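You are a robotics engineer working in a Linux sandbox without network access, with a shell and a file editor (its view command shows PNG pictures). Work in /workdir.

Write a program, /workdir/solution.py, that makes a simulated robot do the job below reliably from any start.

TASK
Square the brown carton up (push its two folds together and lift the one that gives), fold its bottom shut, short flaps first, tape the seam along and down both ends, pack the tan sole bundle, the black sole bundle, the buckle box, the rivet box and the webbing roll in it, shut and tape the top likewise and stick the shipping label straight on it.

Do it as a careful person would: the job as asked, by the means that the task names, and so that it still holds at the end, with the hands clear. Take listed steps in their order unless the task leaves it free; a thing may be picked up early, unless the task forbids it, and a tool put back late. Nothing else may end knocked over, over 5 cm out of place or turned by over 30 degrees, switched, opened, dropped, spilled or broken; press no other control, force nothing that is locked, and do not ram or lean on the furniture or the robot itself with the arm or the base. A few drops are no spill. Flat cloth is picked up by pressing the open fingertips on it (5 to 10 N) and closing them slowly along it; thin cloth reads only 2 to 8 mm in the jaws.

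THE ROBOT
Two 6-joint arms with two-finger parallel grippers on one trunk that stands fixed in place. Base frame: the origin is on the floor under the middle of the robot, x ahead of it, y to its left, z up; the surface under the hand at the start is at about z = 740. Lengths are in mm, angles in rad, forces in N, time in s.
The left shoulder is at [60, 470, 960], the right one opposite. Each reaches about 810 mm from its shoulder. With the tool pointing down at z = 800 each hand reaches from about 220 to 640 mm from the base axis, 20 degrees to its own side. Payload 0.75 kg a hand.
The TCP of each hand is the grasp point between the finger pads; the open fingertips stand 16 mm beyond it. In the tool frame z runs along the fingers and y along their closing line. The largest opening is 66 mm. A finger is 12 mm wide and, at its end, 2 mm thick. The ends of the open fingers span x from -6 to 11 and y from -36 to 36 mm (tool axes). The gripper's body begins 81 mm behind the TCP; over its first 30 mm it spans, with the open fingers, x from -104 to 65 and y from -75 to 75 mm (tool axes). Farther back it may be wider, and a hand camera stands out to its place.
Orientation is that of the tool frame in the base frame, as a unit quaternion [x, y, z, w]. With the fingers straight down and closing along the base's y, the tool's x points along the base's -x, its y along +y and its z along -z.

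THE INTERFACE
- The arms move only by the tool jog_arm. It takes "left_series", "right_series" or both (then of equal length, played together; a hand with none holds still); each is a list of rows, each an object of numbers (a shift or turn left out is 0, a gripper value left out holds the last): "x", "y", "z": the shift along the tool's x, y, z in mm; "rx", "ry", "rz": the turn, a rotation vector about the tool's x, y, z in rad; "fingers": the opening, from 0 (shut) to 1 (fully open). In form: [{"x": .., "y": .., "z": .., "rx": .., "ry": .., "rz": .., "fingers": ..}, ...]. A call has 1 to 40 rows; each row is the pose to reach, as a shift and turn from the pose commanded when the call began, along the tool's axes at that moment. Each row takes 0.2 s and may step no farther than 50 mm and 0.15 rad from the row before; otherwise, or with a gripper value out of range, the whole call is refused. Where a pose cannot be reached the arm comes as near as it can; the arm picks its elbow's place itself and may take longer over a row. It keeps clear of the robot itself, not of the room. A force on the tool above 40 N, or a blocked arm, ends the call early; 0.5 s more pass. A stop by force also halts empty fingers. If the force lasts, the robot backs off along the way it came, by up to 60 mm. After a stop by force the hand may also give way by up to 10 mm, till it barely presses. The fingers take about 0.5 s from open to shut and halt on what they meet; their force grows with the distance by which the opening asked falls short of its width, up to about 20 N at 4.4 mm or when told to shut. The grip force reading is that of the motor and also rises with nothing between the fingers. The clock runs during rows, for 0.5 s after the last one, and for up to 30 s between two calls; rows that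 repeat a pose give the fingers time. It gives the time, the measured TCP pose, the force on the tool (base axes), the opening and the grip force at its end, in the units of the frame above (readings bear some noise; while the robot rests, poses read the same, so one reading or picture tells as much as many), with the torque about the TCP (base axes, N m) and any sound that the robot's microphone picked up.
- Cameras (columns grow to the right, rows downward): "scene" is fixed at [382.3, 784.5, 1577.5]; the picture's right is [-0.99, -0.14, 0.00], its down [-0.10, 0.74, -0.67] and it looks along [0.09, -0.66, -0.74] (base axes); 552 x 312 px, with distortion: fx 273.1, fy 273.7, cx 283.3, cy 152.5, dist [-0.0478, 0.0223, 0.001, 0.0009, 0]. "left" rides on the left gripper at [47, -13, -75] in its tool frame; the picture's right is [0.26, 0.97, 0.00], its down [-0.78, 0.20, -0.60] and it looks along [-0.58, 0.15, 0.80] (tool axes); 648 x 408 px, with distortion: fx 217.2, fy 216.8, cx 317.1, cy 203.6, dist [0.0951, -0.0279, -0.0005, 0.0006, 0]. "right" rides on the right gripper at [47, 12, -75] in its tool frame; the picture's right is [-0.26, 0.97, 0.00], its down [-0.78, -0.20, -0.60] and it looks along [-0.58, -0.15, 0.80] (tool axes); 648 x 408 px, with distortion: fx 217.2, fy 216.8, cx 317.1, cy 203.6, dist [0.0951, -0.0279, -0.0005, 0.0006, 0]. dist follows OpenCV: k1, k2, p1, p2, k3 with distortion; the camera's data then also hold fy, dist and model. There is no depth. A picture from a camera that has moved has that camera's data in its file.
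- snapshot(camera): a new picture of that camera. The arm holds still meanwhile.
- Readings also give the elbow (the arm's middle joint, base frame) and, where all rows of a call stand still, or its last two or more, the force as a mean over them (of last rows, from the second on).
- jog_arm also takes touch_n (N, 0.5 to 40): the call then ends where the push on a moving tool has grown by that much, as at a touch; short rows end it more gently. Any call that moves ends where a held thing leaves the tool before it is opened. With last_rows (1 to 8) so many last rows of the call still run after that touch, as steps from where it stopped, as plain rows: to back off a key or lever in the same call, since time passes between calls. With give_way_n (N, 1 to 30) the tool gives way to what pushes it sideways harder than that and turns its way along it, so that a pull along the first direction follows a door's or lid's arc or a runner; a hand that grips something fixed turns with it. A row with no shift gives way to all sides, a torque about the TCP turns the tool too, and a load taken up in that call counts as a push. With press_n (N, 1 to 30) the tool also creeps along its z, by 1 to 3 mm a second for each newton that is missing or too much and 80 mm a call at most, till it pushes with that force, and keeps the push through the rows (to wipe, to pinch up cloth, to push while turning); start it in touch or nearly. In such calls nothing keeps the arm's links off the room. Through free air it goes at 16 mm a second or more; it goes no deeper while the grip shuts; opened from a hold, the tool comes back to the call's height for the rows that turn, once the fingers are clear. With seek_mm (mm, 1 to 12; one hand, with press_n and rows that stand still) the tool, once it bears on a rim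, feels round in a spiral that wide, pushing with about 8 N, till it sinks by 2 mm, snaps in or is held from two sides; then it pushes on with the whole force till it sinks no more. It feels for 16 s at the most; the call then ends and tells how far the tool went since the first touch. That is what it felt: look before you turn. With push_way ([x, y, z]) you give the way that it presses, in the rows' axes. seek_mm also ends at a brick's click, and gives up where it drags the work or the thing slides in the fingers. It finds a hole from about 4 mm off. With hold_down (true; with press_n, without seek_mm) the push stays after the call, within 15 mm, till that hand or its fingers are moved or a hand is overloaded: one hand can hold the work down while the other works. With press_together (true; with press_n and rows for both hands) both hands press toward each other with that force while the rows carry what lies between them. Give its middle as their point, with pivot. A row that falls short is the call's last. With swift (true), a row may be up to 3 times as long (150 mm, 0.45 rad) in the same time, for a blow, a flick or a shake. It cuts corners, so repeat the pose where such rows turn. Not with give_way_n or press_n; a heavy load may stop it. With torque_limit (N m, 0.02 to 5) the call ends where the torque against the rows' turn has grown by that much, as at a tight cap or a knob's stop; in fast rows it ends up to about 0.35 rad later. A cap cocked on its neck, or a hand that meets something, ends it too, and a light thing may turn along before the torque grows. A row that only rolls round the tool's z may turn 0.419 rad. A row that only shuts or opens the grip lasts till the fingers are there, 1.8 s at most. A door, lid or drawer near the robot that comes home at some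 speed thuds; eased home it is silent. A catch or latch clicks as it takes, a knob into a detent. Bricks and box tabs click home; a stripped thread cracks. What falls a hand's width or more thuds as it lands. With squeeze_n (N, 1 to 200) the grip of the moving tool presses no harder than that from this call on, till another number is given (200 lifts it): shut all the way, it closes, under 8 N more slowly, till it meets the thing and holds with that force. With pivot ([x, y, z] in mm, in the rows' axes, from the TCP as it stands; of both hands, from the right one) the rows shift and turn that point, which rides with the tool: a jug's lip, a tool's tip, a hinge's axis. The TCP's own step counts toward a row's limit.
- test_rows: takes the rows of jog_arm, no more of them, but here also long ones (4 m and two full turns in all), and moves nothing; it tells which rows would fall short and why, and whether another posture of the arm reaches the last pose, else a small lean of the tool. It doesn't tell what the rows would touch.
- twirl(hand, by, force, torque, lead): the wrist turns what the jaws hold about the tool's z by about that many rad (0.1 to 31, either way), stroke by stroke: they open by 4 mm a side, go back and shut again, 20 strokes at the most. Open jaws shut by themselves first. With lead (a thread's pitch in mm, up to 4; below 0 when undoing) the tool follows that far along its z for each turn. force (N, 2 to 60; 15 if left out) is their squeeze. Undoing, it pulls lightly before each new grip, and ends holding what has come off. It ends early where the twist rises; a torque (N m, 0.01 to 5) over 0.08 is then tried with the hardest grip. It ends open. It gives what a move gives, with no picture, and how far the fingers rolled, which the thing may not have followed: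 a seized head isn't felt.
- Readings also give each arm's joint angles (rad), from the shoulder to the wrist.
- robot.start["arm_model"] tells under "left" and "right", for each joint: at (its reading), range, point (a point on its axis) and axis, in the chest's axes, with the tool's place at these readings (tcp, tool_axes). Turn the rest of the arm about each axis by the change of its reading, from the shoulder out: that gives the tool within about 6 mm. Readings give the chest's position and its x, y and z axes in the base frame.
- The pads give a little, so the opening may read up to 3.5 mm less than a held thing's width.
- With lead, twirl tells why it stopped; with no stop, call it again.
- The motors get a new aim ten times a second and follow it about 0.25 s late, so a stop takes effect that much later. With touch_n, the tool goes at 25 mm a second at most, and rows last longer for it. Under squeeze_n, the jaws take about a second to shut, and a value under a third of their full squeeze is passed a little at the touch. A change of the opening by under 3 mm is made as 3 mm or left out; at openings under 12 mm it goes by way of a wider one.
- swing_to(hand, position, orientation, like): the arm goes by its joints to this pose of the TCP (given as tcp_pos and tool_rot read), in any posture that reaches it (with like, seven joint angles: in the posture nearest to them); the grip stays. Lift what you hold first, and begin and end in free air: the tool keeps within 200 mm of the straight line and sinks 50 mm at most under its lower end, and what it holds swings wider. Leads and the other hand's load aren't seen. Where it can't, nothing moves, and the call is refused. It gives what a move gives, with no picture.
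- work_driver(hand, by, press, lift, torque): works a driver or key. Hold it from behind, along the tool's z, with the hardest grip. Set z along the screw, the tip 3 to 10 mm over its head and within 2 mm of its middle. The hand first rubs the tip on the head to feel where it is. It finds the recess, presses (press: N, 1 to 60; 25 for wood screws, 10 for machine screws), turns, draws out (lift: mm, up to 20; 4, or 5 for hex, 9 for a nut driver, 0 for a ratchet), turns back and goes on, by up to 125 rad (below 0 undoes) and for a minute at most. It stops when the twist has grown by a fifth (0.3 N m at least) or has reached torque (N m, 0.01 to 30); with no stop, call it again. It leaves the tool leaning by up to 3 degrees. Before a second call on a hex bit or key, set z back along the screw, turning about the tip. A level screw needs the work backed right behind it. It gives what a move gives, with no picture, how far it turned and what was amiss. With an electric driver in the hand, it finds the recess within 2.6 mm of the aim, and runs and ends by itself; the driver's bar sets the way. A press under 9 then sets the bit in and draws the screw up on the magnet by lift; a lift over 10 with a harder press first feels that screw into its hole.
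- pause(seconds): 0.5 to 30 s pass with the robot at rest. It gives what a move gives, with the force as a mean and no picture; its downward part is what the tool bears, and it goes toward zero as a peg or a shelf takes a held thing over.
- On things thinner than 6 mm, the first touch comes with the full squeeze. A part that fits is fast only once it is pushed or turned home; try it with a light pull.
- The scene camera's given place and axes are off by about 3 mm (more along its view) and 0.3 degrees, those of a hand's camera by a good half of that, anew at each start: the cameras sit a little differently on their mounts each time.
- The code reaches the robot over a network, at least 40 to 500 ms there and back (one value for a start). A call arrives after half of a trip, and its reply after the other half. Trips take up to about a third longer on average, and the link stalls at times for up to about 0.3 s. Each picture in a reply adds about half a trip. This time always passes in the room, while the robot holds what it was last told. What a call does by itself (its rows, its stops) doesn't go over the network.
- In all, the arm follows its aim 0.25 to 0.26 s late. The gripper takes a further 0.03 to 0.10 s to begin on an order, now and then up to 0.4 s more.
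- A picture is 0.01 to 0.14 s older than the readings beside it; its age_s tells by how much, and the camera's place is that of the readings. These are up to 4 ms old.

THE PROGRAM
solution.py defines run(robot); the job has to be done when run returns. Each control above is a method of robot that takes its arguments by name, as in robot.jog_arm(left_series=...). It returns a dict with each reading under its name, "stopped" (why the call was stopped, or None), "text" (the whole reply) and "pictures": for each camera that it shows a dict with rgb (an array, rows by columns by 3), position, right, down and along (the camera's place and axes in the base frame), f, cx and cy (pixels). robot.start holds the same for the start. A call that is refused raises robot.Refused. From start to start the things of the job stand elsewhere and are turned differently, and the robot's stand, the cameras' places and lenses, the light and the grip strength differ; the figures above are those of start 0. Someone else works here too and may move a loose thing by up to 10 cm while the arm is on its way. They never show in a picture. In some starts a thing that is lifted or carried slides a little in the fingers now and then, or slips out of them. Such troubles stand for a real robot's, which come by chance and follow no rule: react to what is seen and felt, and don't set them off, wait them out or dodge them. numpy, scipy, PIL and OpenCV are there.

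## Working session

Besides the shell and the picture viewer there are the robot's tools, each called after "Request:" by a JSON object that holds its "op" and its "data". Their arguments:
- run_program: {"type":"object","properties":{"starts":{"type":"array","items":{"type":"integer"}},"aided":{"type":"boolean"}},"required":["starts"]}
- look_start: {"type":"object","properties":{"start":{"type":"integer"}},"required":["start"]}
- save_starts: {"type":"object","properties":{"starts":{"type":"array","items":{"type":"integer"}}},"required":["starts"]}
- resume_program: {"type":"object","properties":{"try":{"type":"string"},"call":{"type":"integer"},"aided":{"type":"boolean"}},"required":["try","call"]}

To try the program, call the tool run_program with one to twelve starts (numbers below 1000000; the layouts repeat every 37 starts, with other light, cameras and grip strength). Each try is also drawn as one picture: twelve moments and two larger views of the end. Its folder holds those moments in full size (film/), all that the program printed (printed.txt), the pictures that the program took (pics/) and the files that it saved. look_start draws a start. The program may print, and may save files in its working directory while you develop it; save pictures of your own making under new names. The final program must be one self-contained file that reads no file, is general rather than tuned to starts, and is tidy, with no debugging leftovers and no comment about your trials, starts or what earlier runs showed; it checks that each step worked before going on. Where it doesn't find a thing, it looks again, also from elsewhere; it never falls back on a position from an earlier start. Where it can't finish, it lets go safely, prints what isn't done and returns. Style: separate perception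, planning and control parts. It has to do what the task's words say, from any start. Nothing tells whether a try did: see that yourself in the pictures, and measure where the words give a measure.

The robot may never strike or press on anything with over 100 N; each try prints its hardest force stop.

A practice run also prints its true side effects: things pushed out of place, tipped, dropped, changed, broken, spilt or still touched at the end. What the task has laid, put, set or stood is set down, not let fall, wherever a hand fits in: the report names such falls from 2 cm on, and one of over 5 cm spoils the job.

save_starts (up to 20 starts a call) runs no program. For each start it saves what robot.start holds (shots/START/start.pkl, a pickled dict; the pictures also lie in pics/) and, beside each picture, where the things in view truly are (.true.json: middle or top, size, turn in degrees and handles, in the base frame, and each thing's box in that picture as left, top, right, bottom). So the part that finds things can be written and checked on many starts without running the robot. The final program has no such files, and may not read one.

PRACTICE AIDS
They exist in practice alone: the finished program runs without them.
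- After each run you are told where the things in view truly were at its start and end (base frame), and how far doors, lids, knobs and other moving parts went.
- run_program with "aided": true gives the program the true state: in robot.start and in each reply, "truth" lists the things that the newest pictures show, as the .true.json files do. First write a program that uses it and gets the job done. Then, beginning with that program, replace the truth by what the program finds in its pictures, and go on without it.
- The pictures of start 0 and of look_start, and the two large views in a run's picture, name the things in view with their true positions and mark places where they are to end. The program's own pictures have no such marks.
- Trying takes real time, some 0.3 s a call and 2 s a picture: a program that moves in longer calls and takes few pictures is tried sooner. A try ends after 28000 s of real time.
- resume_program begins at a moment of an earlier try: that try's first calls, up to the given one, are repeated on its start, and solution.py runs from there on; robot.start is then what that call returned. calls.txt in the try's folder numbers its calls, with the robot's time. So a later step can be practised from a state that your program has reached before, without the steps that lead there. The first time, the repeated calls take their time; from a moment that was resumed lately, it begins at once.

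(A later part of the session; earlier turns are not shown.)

```bash
cd /workdir && ls -la && wc -l src/*.py *.py
```

```text
total 368
drwxr-xr-x  9 agent agent   4096 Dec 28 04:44 .
drwxr-xr-x 22 root  root    4096 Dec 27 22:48 ..
-rw-r--r--  1 agent agent    383 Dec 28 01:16 K.py
-rw-r--r--  1 agent agent    563 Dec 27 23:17 an1.py
-rw-r--r--  1 agent agent   2202 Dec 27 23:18 an2.py
-rw-r--r--  1 agent agent   1634 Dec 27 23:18 an3.py
-rw-r--r--  1 agent agent    787 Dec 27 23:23 an4.py
-rwxr-xr-x  1 agent agent    217 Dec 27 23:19 b.sh
-rw-r--r--  1 agent agent   1214 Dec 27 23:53 cal1.py
-rw-r--r--  1 agent agent   2182 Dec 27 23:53 cal2.py
-rw-r--r--  1 agent agent   1044 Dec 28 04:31 cal3.py
-rw-r--r--  1 agent agent   1727 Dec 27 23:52 colors.py
-rw-r--r--  1 agent agent   2816 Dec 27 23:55 design.py
-rw-r--r--  1 agent agent    391 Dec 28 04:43 ed.py
-rw-r--r--  1 agent agent      1 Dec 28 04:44 exp.py
-rw-r--r--  1 agent agent    637 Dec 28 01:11 jl.py
-rw-r--r--  1 agent agent    649 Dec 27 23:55 lay.py
-rw-r--r--  1 agent agent  66694 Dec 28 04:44 layouts.pkl
-rw-r--r--  1 agent agent    918 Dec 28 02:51 lg.py
-rw-r--r--  1 agent agent    468 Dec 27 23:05 lib0.py
-rw-r--r--  1 agent agent   1480 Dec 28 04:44 mklay.py
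-rw-r--r--  1 agent agent   2893 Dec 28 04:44 mock.py
-rw-r--r--  1 agent agent    747 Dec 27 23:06 mont.py
drwxr-xr-x  2 agent agent   4096 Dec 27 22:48 pics
-rw-r--r--  1 agent agent   1276 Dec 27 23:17 plot.py
-rwxr-xr-x  1 agent agent    125 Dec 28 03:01 rb.sh
drwxr-xr-x 82 agent agent   4096 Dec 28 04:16 runs
drwxr-xr-x 39 agent agent   4096 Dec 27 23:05 shots
-rw-r--r--  1 agent agent 123325 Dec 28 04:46 solution.py
drwxr-xr-x  2 agent agent   4096 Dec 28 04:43 src
drwxr-xr-x  2 agent agent   4096 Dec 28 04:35 src_ctx3
drwxr-xr-x  3 agent agent   4096 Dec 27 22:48 start0
-rw-r--r--  1 agent agent    708 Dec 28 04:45 t1.py
-rw-r--r--  1 agent agent    849 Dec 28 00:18 t2.py
-rw-r--r--  1 agent agent   1526 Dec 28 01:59 t3.py
-rw-r--r--  1 agent agent   1878 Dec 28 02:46 t4.py
-rw-r--r--  1 agent agent    284 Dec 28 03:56 t5.py
-rw-r--r--  1 agent agent    764 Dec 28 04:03 t6.py
-rw-r--r--  1 agent agent    246 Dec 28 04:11 t7.py
-rw-r--r--  1 agent agent    523 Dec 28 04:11 tlib.py
-rw-r--r--  1 agent agent   2298 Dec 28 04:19 truecal.pkl
-rw-r--r--  1 agent agent    219 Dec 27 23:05 truthutil.py
drwxr-xr-x  2 agent agent   4096 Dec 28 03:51 v
-rw-r--r--  1 agent agent   3067 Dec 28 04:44 vlib.py
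   248 src/control.py
   183 src/dev.py
    94 src/dev0.py
   134 src/dev_old.py
   759 src/job.py
   198 src/kin.py
   721 src/percept.py
   384 src/plan.py
     7 K.py
    14 an1.py
    49 an2.py
    35 an3.py
    16 an4.py
    22 cal1.py
    36 cal2.py
    21 cal3.py
    30 colors.py
    44 design.py
     5 ed.py
     1 exp.py
     9 jl.py
     9 lay.py
    13 lg.py
     9 lib0.py
    21 mklay.py
    46 mock.py
    17 mont.py
    23 plot.py
  2494 solution.py
     9 t1.py
    16 t2.py
    30 t3.py
    33 t4.py
     7 t5.py
    17 t6.py
     7 t7.py
    13 tlib.py
     7 truthutil.py
    47 vlib.py
  5828 total
```

```bash
cd /workdir && cat src/kin.py src/plan.py
```

```text
from contextlib import suppress

import cv2
import numpy as np
from scipy.spatial.transform import Rotation

# ======================================================================
# Geometry.  Poses are 4 x 4 matrices in mm; angles are degrees, except joint angles.
# ======================================================================

SIDE = {'left': 1.0, 'right': -1.0}
OTHER = {'left': 'right', 'right': 'left'}
UPPER_ARM, FOREARM, HAND, ELBOW_OFFSET, REACH = 305.8, 300.0, 199.7, 0.1965, 596.0
TIP = 16.0
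JOINT_RANGE = np.array([[-3.054, 3.054], [-1.815, 1.221], [0.035, 3.106],
                        [-3.054, 3.054], [-1.832, 2.199], [-3.054, 3.054]])


class Trouble(Exception):
    """A step cannot be carried out or did not work."""


def expect(condition, complaint):
    if not condition:
        raise Trouble(complaint)


def vec(*values):
    return np.array(values, float)


def unit(v):
    return np.asarray(v, float) / np.linalg.norm(v)


def cos(degrees):
    return np.cos(np.radians(degrees))


def sin(degrees):
    return np.sin(np.radians(degrees))


def wrap(angle, period=360.0):
    return (angle + period / 2) % period - period / 2


def shift(x=0.0, y=0.0, z=0.0):
    T = np.eye(4)
    T[:3, 3] = x, y, z
    return T


def spin(axis, degrees):
    T = np.eye(4)
    a, b = (axis + 1) % 3, (axis + 2) % 3
    T[a, a] = T[b, b] = cos(degrees)
    T[b, a] = sin(degrees)
    T[a, b] = -T[b, a]
    return T


def rx(degrees):
    return spin(0, degrees)


def ry(degrees):
    return spin(1, degrees)


def rz(degrees):
    return spin(2, degrees)


def frame(R, p):
    T = np.eye(4)
    T[:3, :3], T[:3, 3] = R, p
    return T


def inv(T):
    return frame(T[:3, :3].T, -T[:3, :3].T @ T[:3, 3])


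def place(T, points):
    return np.asarray(points, float) @ T[:3, :3].T + T[:3, 3]


def nudge(six):
    """The pose for a shift and a rotation vector."""
    return frame(cv2.Rodrigues(np.array(six[3:], float))[0], six[:3])


def as_six(T):
    return np.r_[T[:3, 3], Rotation.from_matrix(T[:3, :3]).as_rotvec()]


def heading(T):
    return float(np.degrees(np.arctan2(T[1, 0], T[0, 0])))


def turned(T, degrees):
    """A pose turned about the vertical through its origin."""
    return frame(rz(degrees)[:3, :3] @ T[:3, :3], T[:3, 3])


def tool(point, fingers, camera, back=TIP):
    """The tool pose with the fingertips at a point, pointing along `fingers`, camera side towards `camera`."""
    z = unit(fingers)
    x = unit(np.asarray(camera, float) - z * np.dot(camera, z))
    return frame(np.column_stack([x, np.cross(z, x), z]), np.asarray(point, float) - back * z)


def tip_of(T):
    return T[:3, 3] + TIP * T[:3, 2]


def stand(side, error=np.zeros(5)):
    """An arm's frame at its shoulder, given how far it is shifted and tilted from the place that the readings assume."""
    return shift(60, 470 * SIDE[side], 960) @ shift(*error[:3]) @ rx(error[3]) @ ry(error[4])


STANDS = {side: stand(side) for side in SIDE}


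def shoulder(side):
    return STANDS[side][:3, 3]


def chain(side, q, base=None):
    """Frames of the upper arm, forearm, rolled forearm and tool for six joint angles."""
    s, d = -SIDE[side], np.degrees(q)
    upper = (STANDS[side] if base is None else base) @ rz(s * d[0]) @ ry(d[1] + np.degrees(ELBOW_OFFSET))
    fore = upper @ shift(z=UPPER_ARM) @ ry(d[2] - np.degrees(ELBOW_OFFSET))
    wrist = fore @ shift(z=FOREARM) @ rz(s * d[3])
    return upper, fore, wrist, wrist @ ry(d[4]) @ rz(s * d[5]) @ shift(z=HAND)


def forward(side, q, base=None):
    return chain(side, q, base)[3]


def inverse(side, T):
    """Both wrist solutions (elbow up) for a tool pose; none when it is out of reach."""
    s, T = -SIDE[side], inv(STANDS[side]) @ T
    w = T[:3, 3] - T[:3, 2] * HAND
    reach = np.linalg.norm(w)
    if not 120 < reach < REACH:
        return []
    c = (reach ** 2 - UPPER_ARM ** 2 - FOREARM ** 2) / (2 * UPPER_ARM * FOREARM)
    bend = np.arccos(c)
    upper = np.arctan2(np.hypot(w[0], w[1]), w[2]) - np.arctan2(FOREARM * np.sin(bend), UPPER_ARM + FOREARM * c)
    waist = np.arctan2(w[1], w[0])
    M = (rz(np.degrees(waist)) @ ry(np.degrees(upper + bend))).T @ frame(T[:3, :3], 0)
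    pitch = np.arccos(np.clip(M[2, 2], -1, 1))
    return [vec(s * waist, upper - ELBOW_OFFSET, bend + ELBOW_OFFSET, s * np.arctan2(k * M[1, 2], k * M[0, 2]),
                k * pitch, s * np.arctan2(k * M[2, 1], -k * M[2, 0])) for k in (1, -1)]


def nearest_posture(side, T, q):
    """The joint angles for a pose that follow on from q without a jump, or None."""
    found = [q + wrap(a - q, 2 * np.pi) for a in inverse(side, T)]
    return min(found, key=lambda a: np.abs(a - q).sum()) if found else None


def joint_margin(q):
    return float(min((q - JOINT_RANGE[:, 0]).min(), (JOINT_RANGE[:, 1] - q).min()))


def posture(side, T):
    """The joint angles for a pose with the wrist bent the usual way."""
    found = inverse(side, T)
    if not found or joint_margin(found[0]) < 0.03:
        raise Trouble(f'the {side} arm cannot reach {np.round(T[:3, 3])}')
    return found[0]


def joint_axes(side, q):
    """Axis and a point of each joint, the link frames, for six joint angles."""
    upper, fore, wrist, hand = links = chain(side, q)
    s = -SIDE[side]
    axes = np.array([vec(0, 0, s), upper[:3, 1], upper[:3, 1], s * fore[:3, 2], wrist[:3, 1], s * hand[:3, 2]])
    return axes, np.array([T[:3, 3] for T in (upper, upper, fore, wrist, wrist, wrist)]), links


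def gravity_levers(side, q):
    """For each joint, the gravity torque of a unit lever along the upper arm, forearm, tool z and tool x."""
    axes, _, (upper, fore, _, hand) = joint_axes(side, q)
    along = np.array([upper[:3, 2], fore[:3, 2], hand[:3, 2], hand[:3, 0]])
    levers = axes @ np.cross(along, vec(0, 0, -1)).T
    levers[2:, 0] = levers[3:, 1] = 0
    return levers


def between(A, B, share, about=TIP):
    """A pose part of the way from A to B, with the point `about` mm beyond the TCP going straight."""
    A, B = A @ shift(z=about), B @ shift(z=about)
    return A @ nudge(as_six(inv(A) @ B) * share) @ shift(z=-about)


# ======================================================================
# Planning: clearances and hand poses
# ======================================================================

def skin(solid, spacing):
    """Points on the edges and diagonals of a convex solid."""
    pairs = [(a, b) for a in range(len(solid)) for b in range(a)]
    return np.concatenate([np.linspace(solid[a], solid[b], int(np.linalg.norm(solid[a] - solid[b]) / spacing) + 2)
                           for a, b in pairs])


FINGER_SKIN = thinned(skin(finger_solids(np.eye(4), 0)[0], 4.0), 5.0)
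BODY_SKIN = thinned(np.concatenate([skin(solid, 9.0) for solid in hand_solids(np.eye(4), 0)[2:]]), 10.0)


def hand_points(T, width, tips=0.0):
    """Points all over a hand, leaving out the last `tips` mm of the fingers."""
    finger = FINGER_SKIN[FINGER_SKIN[:, 2] <= TIP - tips] + vec(0, width / 2, 0)
    return place(T, np.concatenate([finger, finger * vec(1, -1, 1), BODY_SKIN]))


def gap(points, boxes, enough=60.0):
    """The least distance from some points to some boxes, up to `enough`; below zero inside."""
    low, high, least = points.min(axis=0) - enough, points.max(axis=0) + enough, enough
    for box in boxes:
        if np.all(box.max(axis=0) > low) and np.all(box.min(axis=0) < high):
            edges = box[[4, 2, 1]] - box[0]
            size = np.sqrt((edges ** 2).sum(axis=1))
            beyond = np.abs((edges / size[:, None]) @ (points - box.mean(axis=0)).T) - size[:, None] / 2
            least = min(least, (np.sqrt((np.maximum(beyond, 0) ** 2).sum(axis=0)) + np.minimum(beyond.max(axis=0), 0)).min())
    return least


def hand_boxes(T, width):
    """Boxes that enclose a hand."""
    return hand_solids(T, width)[2:] + [block(T, (-12, -width / 2 - 10, -15), (16, width / 2 + 10, TIP)),
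                                        block(T, (-16, -width / 2 - 28, -80), (30, width / 2 + 28, -15))]


def ease(side, poses, obstacles, width, tips=0.0, beat=0.0):
    """How comfortably an arm takes these poses in turn: 1 with room to spare, below 0 not at all.

    `obstacles` is a list of boxes, or one such list for each pose.  The search ends once it cannot beat `beat`."""
    least, q = 1.0, None
    for T in poses:
        found = inverse(side, T)
        if not found:
            return -np.inf
        q = found[0] if q is None else q + wrap(found[0] - q, 2 * np.pi)
        stretch = np.linalg.norm(T[:3, 3] - HAND * T[:3, 2] - shoulder(side))
        least = min(least, (REACH - stretch) / 20, joint_margin(q) / 0.25 - 0.2, q[4] / 0.25 - 0.3)
    for k, T in enumerate(poses):
        if least > beat:
            boxes = obstacles[k] if obstacles and isinstance(obstacles[0], list) else obstacles
            least = min(least, gap(hand_points(T, width, tips), boxes, 12) / 12)
    return least


def best_of(side, options, poses_of, obstacles, width, tips=0.0):
    """The first option whose poses are comfortable, or else the most comfortable one, and its comfort."""
    best, most = None, 0.0
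    for option in options:
        comfort = ease(side, poses_of(option), obstacles, width, tips, most)
        if comfort > most:
            best, most = option, comfort
        if most >= 1:
            break
    return best, most


def choose(side, options, poses_of, obstacles, width, tips=0.0, what='do that'):
    best, _ = best_of(side, options, poses_of, obstacles, width, tips)
    if best is None:
        raise Trouble(f'the {side} hand has no room to {what}')
    return best


def choose_hand(options, poses_of, obstacles, width, what):
    """The hand that is more comfortable with one of its options, and that option."""
    found = {side: best_of(side, options[side], poses_of, obstacles, width) for side in options}
    side = max(found, key=lambda side: found[side][1])
    expect(found[side][0] is not None, f'neither hand has room to {what}')
    return side, found[side][0]


def choose_both(shares, poses_of, obstacles, widths, tips=0.0, what='do that'):
    """An option for each hand such that they also keep clear of each other.

    Each of `shares` gives both hands a list of options; `obstacles` is a list of boxes for each pose."""
    best, most = None, 0.0
    for options, first in ((options, first) for options in shares for first in SIDE):
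        one, comfort = best_of(first, options[first], poses_of, obstacles, widths[first], tips)
        if comfort > most:
            both = [boxes + hand_boxes(T, widths[first] + 16) for boxes, T in zip(obstacles, poses_of(one))]
            two, other = best_of(OTHER[first], options[OTHER[first]], poses_of, both, widths[OTHER[first]], tips)
            if min(comfort, other) > most:
                best, most = {first: one, OTHER[first]: two}, min(comfort, other)
        if most >= 0.9:
            break
    if best is None:
        raise Trouble(f'the hands have no room to {what}')
    return best


FOREARM_SKIN = thinned(skin(block(np.eye(4), (-32, -48, 0), (32, 48, FOREARM + 30)), 20.0), 25.0)


def home(side):
    """A pose high above the hand's own board, out of the other one's way."""
    return tool((330, 380 * SIDE[side], 1050), (0.1, 0, -1), (-1, 0, 0))


def straight(side, q, T):
    """Joint angles that take the hand straight from q to a pose, or None."""
    start, way = forward(side, q), [q]
    count = int(np.linalg.norm(T[:3, 3] - start[:3, 3]) / 15) + 1
    for k in range(1, count + 1):
        after = nearest_posture(side, between(start, T, k / count), way[-1])
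        if after is None or joint_margin(after) < 0.05 or np.abs(after - way[-1]).max() > 0.4:
            return None
        way.append(after)
    return way


def route(side, start, end, shapes, obstacles, room=24.0):
    """Joint angles along a clear way between two postures: a straight way out, and the rest.

    `shapes` are the points that ride with the tool at the start and at the end."""
    def clearance(q, shape):
        _, fore, _, hand = chain(side, q)
        return min(gap(place(hand, shape), obstacles, room), gap(place(fore, FOREARM_SKIN), obstacles, room))

    def exits(q, shape):
        T, least = forward(side, q), min(clearance(q, shape), 12) - 3
        inward = unit((shoulder(side) - T[:3, 3]) * (1, 1, 0))
        ways = [straight(side, q, shift(*(inward * near + vec(0, 0, up))) @ T @ shift(z=-back))
                for back, up, near in ((0, 0, 0), (0, 45, 0), (45, 0, 0), (0, 100, 0), (100, 0, 0), (50, 100, 0),
                                       (0, 70, 70), (0, 170, 0), (0, 170, 90), (0, 20, 110), (0, 260, 60))]
        ways = [(way, clearance(way[-1], either)) for way in ways if way and all(clearance(q, shape) >= least for q in way[::2])]
        return [(way, margin) for way, margin in ways if margin >= least]

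    def sweep(a, b):
        return np.abs(a - b) @ vec(450, 450, 400, 150, 220, 90)

    def clear(a, b, at_a, at_b):
        length = sweep(a, b)
        shares = np.linspace(0, 1, int(length / 25) + 2)
        return all(clearance(a + (b - a) * s, either) >= min(room, at_a + 0.1 * s * length, at_b + 0.1 * (1 - s) * length) - 3
                   for s in shares[np.argsort(np.arange(len(shares)) % 4, kind='stable')])

    def cost(plan):
        out, via, back, at_a, at_b = plan
        stops = [start, out[-1], *via, back[-1], end]
        return sum(map(sweep, stops, stops[1:])) + 25 * (2 * room - at_a - at_b)

    if clearance(end, shapes[1]) < 0:
        raise Trouble(f'the {side} hand has no room at {np.round(forward(side, end)[:3, 3])}')
    either = thinned(np.concatenate(shapes), 12.0)
    vias = [[], [posture(side, home(side))], [posture(side, shift(-40, -SIDE[side] * 130, 90) @ home(side))]]
    outs, backs, tried = exits(start, shapes[0]), exits(end, shapes[1]), {}
    plans = [(out, via, back, at_a, at_b) for out, at_a in outs for back, at_b in backs for via in vias]
    for out, via, back, at_a, at_b in sorted(plans, key=cost):
        stops, margins = [out[-1], *via, back[-1]], [at_a, *[room] * len(via), at_b]
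        for leg in zip(stops, stops[1:], margins, margins[1:]):
            key = np.r_[leg[0], leg[1]].tobytes()
            tried[key] = tried[key] if key in tried else clear(*leg)
            if not tried[key]:
                break
        else:
            across = [q for a, b in zip(stops, stops[1:]) for q in np.linspace(a, b, int(sweep(a, b) / 15) + 2)[1:]]
            return out, out[-1:] + across + back[-2::-1]
    raise Trouble(f'the {side} hand finds no clear way to {np.round(forward(side, end)[:3, 3])}')


def leaning(side, x, y, z, tilt, towards, yaw):
    """A pose of the left hand, or its mirror image for the right one; at yaw 0 the camera is on the robot's side."""
    s = SIDE[side]
    return tool((x, s * y, z), (sin(tilt) * cos(towards), s * sin(tilt) * sin(towards), -cos(tilt)), (-cos(yaw), -s * sin(yaw), 0))


def lookout(side, target, distance, elevation, azimuth, obstacles, load=()):
    """A pose whose camera sees a target over the fingers from about that way; the azimuth is mirrored for the right hand."""
    s = SIDE[side]
    sight = inv(tool((47, -13 * s, -75), (-0.32, 0.08 * s, 1), (1, 0, 0), 0))
    options = [tool(target + distance * way, -way, -vec(cos(roll), s * sin(roll), 0), 0) @ sight
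               for up, aside in ((0, 0), (0, 20), (0, -20), (12, 0), (12, 40), (-12, 20), (12, -40), (25, 60), (-25, 60))
               for way in [vec(cos(elevation + up) * cos(azimuth + aside), s * cos(elevation + up) * sin(azimuth + aside),
                               sin(elevation + up))]
               for roll in (0, 45, -45, 90, -90, 135, -135)]
    options = [T for T in options if not load or gap(place(T, np.concatenate([skin(box, 30.0) for box in load])), obstacles) > 25]
    return choose(side, options, lambda T: [T, T @ shift(z=25)], obstacles, 66, what='look from')


def pointings(tilts):
    """Ways to point the fingers down, the more upright ones first, as poses with the fingertips at the origin."""
    return [rz(towards) @ ry(-tilt) @ rz(roll) @ tool((0, 0, 0), (0, 0, -1), (-1, 0, 0))
            for tilt in tilts for towards in range(0, 360, 30) for roll in range(0, 360, 45)]


def touching(pointing, point, normal, off=0.0, finger=0.0):
    """A pointing, moved so that the fingertip at the tool's y = `finger` stands `off` before a point of a surface.

    The normal points into the surface."""
    corners = place(pointing, [(x, finger + y, TIP) for x in (-6, 11) for y in ((0, 2 * np.sign(finger)) if finger else (-2, 2))])
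    depth = corners @ normal
    leading = np.average(corners, axis=0, weights=np.exp(depth / 2))
    return shift(*(point - leading - normal * (depth.max() - leading @ normal + off))) @ pointing


def pressing(carton, name, angle, pointing, way=1, along=0.0, radius=60.0, off=0.0, width=0.0):
    """A hand that pushes on a flap's outer face (way 1) or inner face (-1), and the direction of that push.

    A shut hand pushes with its fingertips, an open one straddles the flap and pushes with one pad."""
    F, T = carton.crease(name) @ ry(angle), rz(carton.yaw) @ pointing
    normal, point = way * F[:3, 0], place(F, (-way * CARD / 2, along, radius))
    if not width:
        return touching(T, point, normal, off), normal
    sign = way * np.sign(T[:3, 1] @ carton.crease(name)[:3, 0])
    T, facing = touching(T, point, normal, 0, -sign * width / 2), sign * T[:3, 1]
    past_edge = (place(T, (0, -sign * width / 2, TIP)) - point - (FLAP - radius) * F[:3, 2]) @ facing
    return shift(*(-facing * max(past_edge, 0) - normal * off)) @ T, normal


def astride(tilts=(30, 45, 15), rolls=(0, 15, -15, 30, -30)):
    """Pointings that close across the seam and lean along it."""
    return [rx(roll) @ ry(way * tilt) @ tool((0, 0, 0), (0, 0, -1), (camera, 0, 0))
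            for roll in rolls for tilt in tilts for way in (1, -1) for camera in (1, -1)]


DIAGONAL = np.degrees(np.arctan2(WIDTH + 2 * CARD, LENGTH + 2 * CARD))


def straddle(side, shear, tilt, camera, swivel, off=0.0):
    """An open hand with a pad on either side of an upright corner, in a frame whose x runs along the carton's diagonal."""
    corner = (LENGTH / 2 + CARD + WIDTH / 2 * cos(shear), WIDTH / 2 + CARD, 0)
    wall = 2 * (DIAGONAL + swivel)
    return (rz(90 + 90 * SIDE[side] - DIAGONAL) @ shift(*np.negative(corner)) @ rz(DIAGONAL + swivel)
            @ shift(33 * sin(wall) - off - max(11 * camera * sin(tilt), -6 * camera * sin(tilt)), 33 * cos(wall))
            @ ry(tilt) @ tool((0, 0, 0), (1, 0, 0), (0, 0, camera)))


def hook(side, point, tilt, swivel=0.0, lean=0.0, width=66.0):
    """In the carton's frame: the hand whose outer finger lays its pad's edge against the fold on that side."""
    s = SIDE[side]
    T = rx(-s * lean) @ rz(s * swivel) @ tool((0, 0, 0), (0, -s * sin(tilt), -cos(tilt)), (-1, 0, 0))
    return shift(*point) @ T @ shift(y=-s * width / 2)


def edge_hook(side, flat, turn, lean, off=0.0):
    """A hook on the middle of one of the flat carton's edges: a fold at turn 0, the flaps' ends at 90."""
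    T = ry(lean) @ hook(side, (0, 0, 0), 13)
    lowest = place(T, [(x, SIDE[side] * 33, TIP) for x in (-6, 11)])[:, 2].min()
    half = FLAT_SIZE[turn % 180 == 0] / 2
    height = 7 if turn % 180 == 0 and SIDE[side] * cos(turn) < 0 else 2.5
    return flat.frame @ shift(y=-WIDTH / 2) @ rz(turn) @ shift(0, SIDE[side] * (half + off), height - lowest) @ T


def opening_stage(C, shear, heights, slide, back_off=-1.5):
    """Both hooks for a tube opened to `shear`, slid to the right by `slide` times its shrinking, and the diagonal."""
    y = -slide * WIDTH * (1 - cos(shear))
    swivel, lean = np.interp(shear, (10, 16), (0, -90)), np.interp(shear, (12, 40, 90), (0, 5, 50))
    left = hook('left', (-10, y + LENGTH / 2 + CARD * sin(shear) - 6 * sin(swivel) * cos(lean) + back_off,
                         heights[0] + 4 * sin(lean)), 15, swivel, lean)
    right = hook('right', (-10, y - LENGTH / 2 - WIDTH * cos(shear) - back_off,
                           heights[1] + WIDTH * (sin(shear) - sin(2)) - np.interp(shear, (20, 70), (0, 10))),
                 np.interp(shear, (20, 70), (15, 25)))
    return C @ left, C @ right, C[:3, :3] @ unit((0, LENGTH + WIDTH * cos(shear), -WIDTH * sin(shear)))


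def notch(C, shear):
    """The right hook in the fold that it has lifted."""
    return C @ hook('right', (-10, -LENGTH / 2 - WIDTH * cos(shear), CARD + WIDTH * sin(shear)), np.interp(shear, (96, 134), (20, 35)))


def towards_end(carton, name, end):
    """The sign of the way along a flap's crease that leads to the named wall."""
    return np.sign(place(inv(carton.crease(name)), carton.crease(end)[:3, 3])[1])


def flap_grips(carton, name, end, along, radius, tilts):
    """Poses, in a long flap's own frame, that pinch it towards one end and lean that way."""
    way = towards_end(carton, name, end)
    return [tool((0, way * along, radius), (0, -way * sin(tilt), -cos(tilt)), (0, way * camera, 0))
            for tilt in tilts for camera in (1, -1)]


def on_flap(carton, name, grip, angle=None):
    """The hand's pose for a grip on a flap that stands at an angle, or as it is."""
    return carton.crease(name) @ ry(carton.flaps[name] if angle is None else angle) @ grip


def wedge(carton, across, tilt, camera, height):
    """An open hand in the gap between the short flaps, closing along the seam."""
    return carton.rim @ shift(0, across, height) @ rx(-tilt) @ tool((0, 0, 0), (0, 0, -1), (0, camera, 0))


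def carried(start, goal, share):
    """The carton part of the way to another place, turning about its middle."""
    swung = start.changed(yaw=start.yaw + share * wrap(goal.yaw - start.yaw))
    x, y, _ = start.middle + share * (goal.middle - start.middle) - swung.middle
    return swung.changed(x=start.x + x, y=start.y + y)


def free_place(bench, carton, spot, room=8.0):
    """The carton as near to a spot (x, y, yaw of its frame) as the table's edge and the other things allow."""
    others = [board_solid(side, T) for side, T in bench.boards.items()] + bench.things(*bench.packed)
    shape = np.concatenate([skin(plate, 25.0) for plate in carton.changed(x=0, y=0, yaw=spot[2]).solids()])
    shape = thinned(shape[shape[:, 2] < LABEL_Z], 10.0)
    for x, y in sorted(patch(spot, 130, 5.0).reshape(-1, 2), key=lambda place: np.hypot(*(place - spot[:2]))):
        if x > bench.edge[0, 3] + (110 if isinstance(carton, Tube) else 66) and gap(shape + (x, y, 0), others) > room:
            return carton.changed(x=x, y=y, yaw=spot[2])
    raise Trouble('there is no room for the carton on the table')


PACKING_SPOT, TAPING_SPOT = (380.0, -45.0, 90.0), (385.0, -18.0, 45.0)


ROLLER = 12.0
GUN_GRIP = tool((-172, 33, -12), (sin(35), 0, -cos(35)), (1, 0, 0))


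def gun_at(along, height, lean):
    """In the rim's frame: the gun with its roller there and its handle leaning forward."""
    return shift(along, 0, height) @ ry(lean) @ frame(np.column_stack([(0, 0, -1), (-1, 0, 0), (0, 1, 0)]), 0)


GRIP_DEPTH = 13.0

# The soles lie crosswise at the ends and the boxes between them, which leaves room to bend the short flaps well in.
# Along and across the seam, height above the floor, height of letting go, and rolls of the hand to choose from.
SLOTS = {'tan sole bundle': (61, 0, 0, 0, (16, 19, 13)), 'black sole bundle': (-58, 0, 0, 0, (-16, -19, -13)),
         'buckle box': (0, -34, 0, 6, (0,)), 'rivet box': (0, 42, 0, 8, (0,)), 'webbing roll': (0, -20, 36, 1, (0,))}


def slot(carton, name):
    along, across, height, _, _ = SLOTS[name]
    return level(carton.x, carton.y, carton.yaw, TABLE_Z + 2 * CARD) @ level(along, across, -90, height)


def way_in(carton, name, grip, turn, roll, pitch):
    """The hand's way down into the carton with one of the goods, which it holds with `grip` in that thing's frame."""
    (length, width, _), goal = GOODS[name], slot(carton, name)
    lift = max(SLOTS[name][3], abs(sin(roll)) * width / 2 + abs(sin(pitch)) * length / 2)
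    put = shift(z=lift) @ goal @ rx(roll) @ ry(pitch) @ rz(-turn) @ grip
    inward = shift(*(carton.rim[:3, 3] - goal[:3, 3]) * (0.2, 0.2, 0))
    return [inward @ shift(z=140) @ put, inward @ shift(z=55) @ put, shift(z=15) @ put, put]


def attitudes(name):
    """The turns, rolls and pitches with which one of the goods may be set down."""
    length, width, _ = GOODS[name]
    return [(turn, roll, pitch) for pitch in (0, 12, 22)[:3 if length < 100 else 1] for roll in SLOTS[name][4]
            for turn in ((0, 180) if length > width else range(0, 360, 30))]


def packing_grip(bench, name):
    """A grip on one of the goods, in its frame, with room both where it lies and in the carton."""
    def grip(option):
        (turn, _, _), off_middle, lean = option
        return rz(turn) @ shift(off_middle, 0, GOODS[name][2] - GRIP_DEPTH) @ ry(-lean) @ tool((0, 0, 0), (0, 0, -1), (-1, 0, 0))

    def poses(option):
        take = bench.places[name] @ grip(option)
        return [*way_in(bench.carton, name, grip(option), *option[0])[2::-1], take, shift(z=50) @ take]

    options = sorted(((attitude, off_middle, lean) for off_middle in (0, 10, -10) for lean in (0, 7, -7, 15, 22, 29, 36)
                      for attitude in attitudes(name)), key=lambda option: option[0][2])
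    return grip(choose('right', options, poses, bench.obstacles(name), GOODS[name][1] + 8, 8, f'pack the {name}'))


def packing_way(bench, name, grip):
    ways = [way_in(bench.carton, name, grip, *attitude) for attitude in attitudes(name)]
    return choose('right', ways, lambda way: way[2::-1], bench.obstacles(), GOODS[name][1] + 8, 8, f'put the {name} in')


LABEL_GRIP = shift(13 - LABEL_SIZE[0] / 2) @ rz(-35) @ ry(12) @ tool((0, 0, 0), (1, 0, 0), (0, 1, 0))
LABEL_ACROSS = 41.0


def label_at(carton, along, height, pitch):
    """The hand that holds the label with its gripped end there, in the rim's frame."""
    return carton.rim @ shift(along, LABEL_ACROSS, height) @ ry(pitch) @ shift(LABEL_SIZE[0] / 2) @ LABEL_GRIP
```

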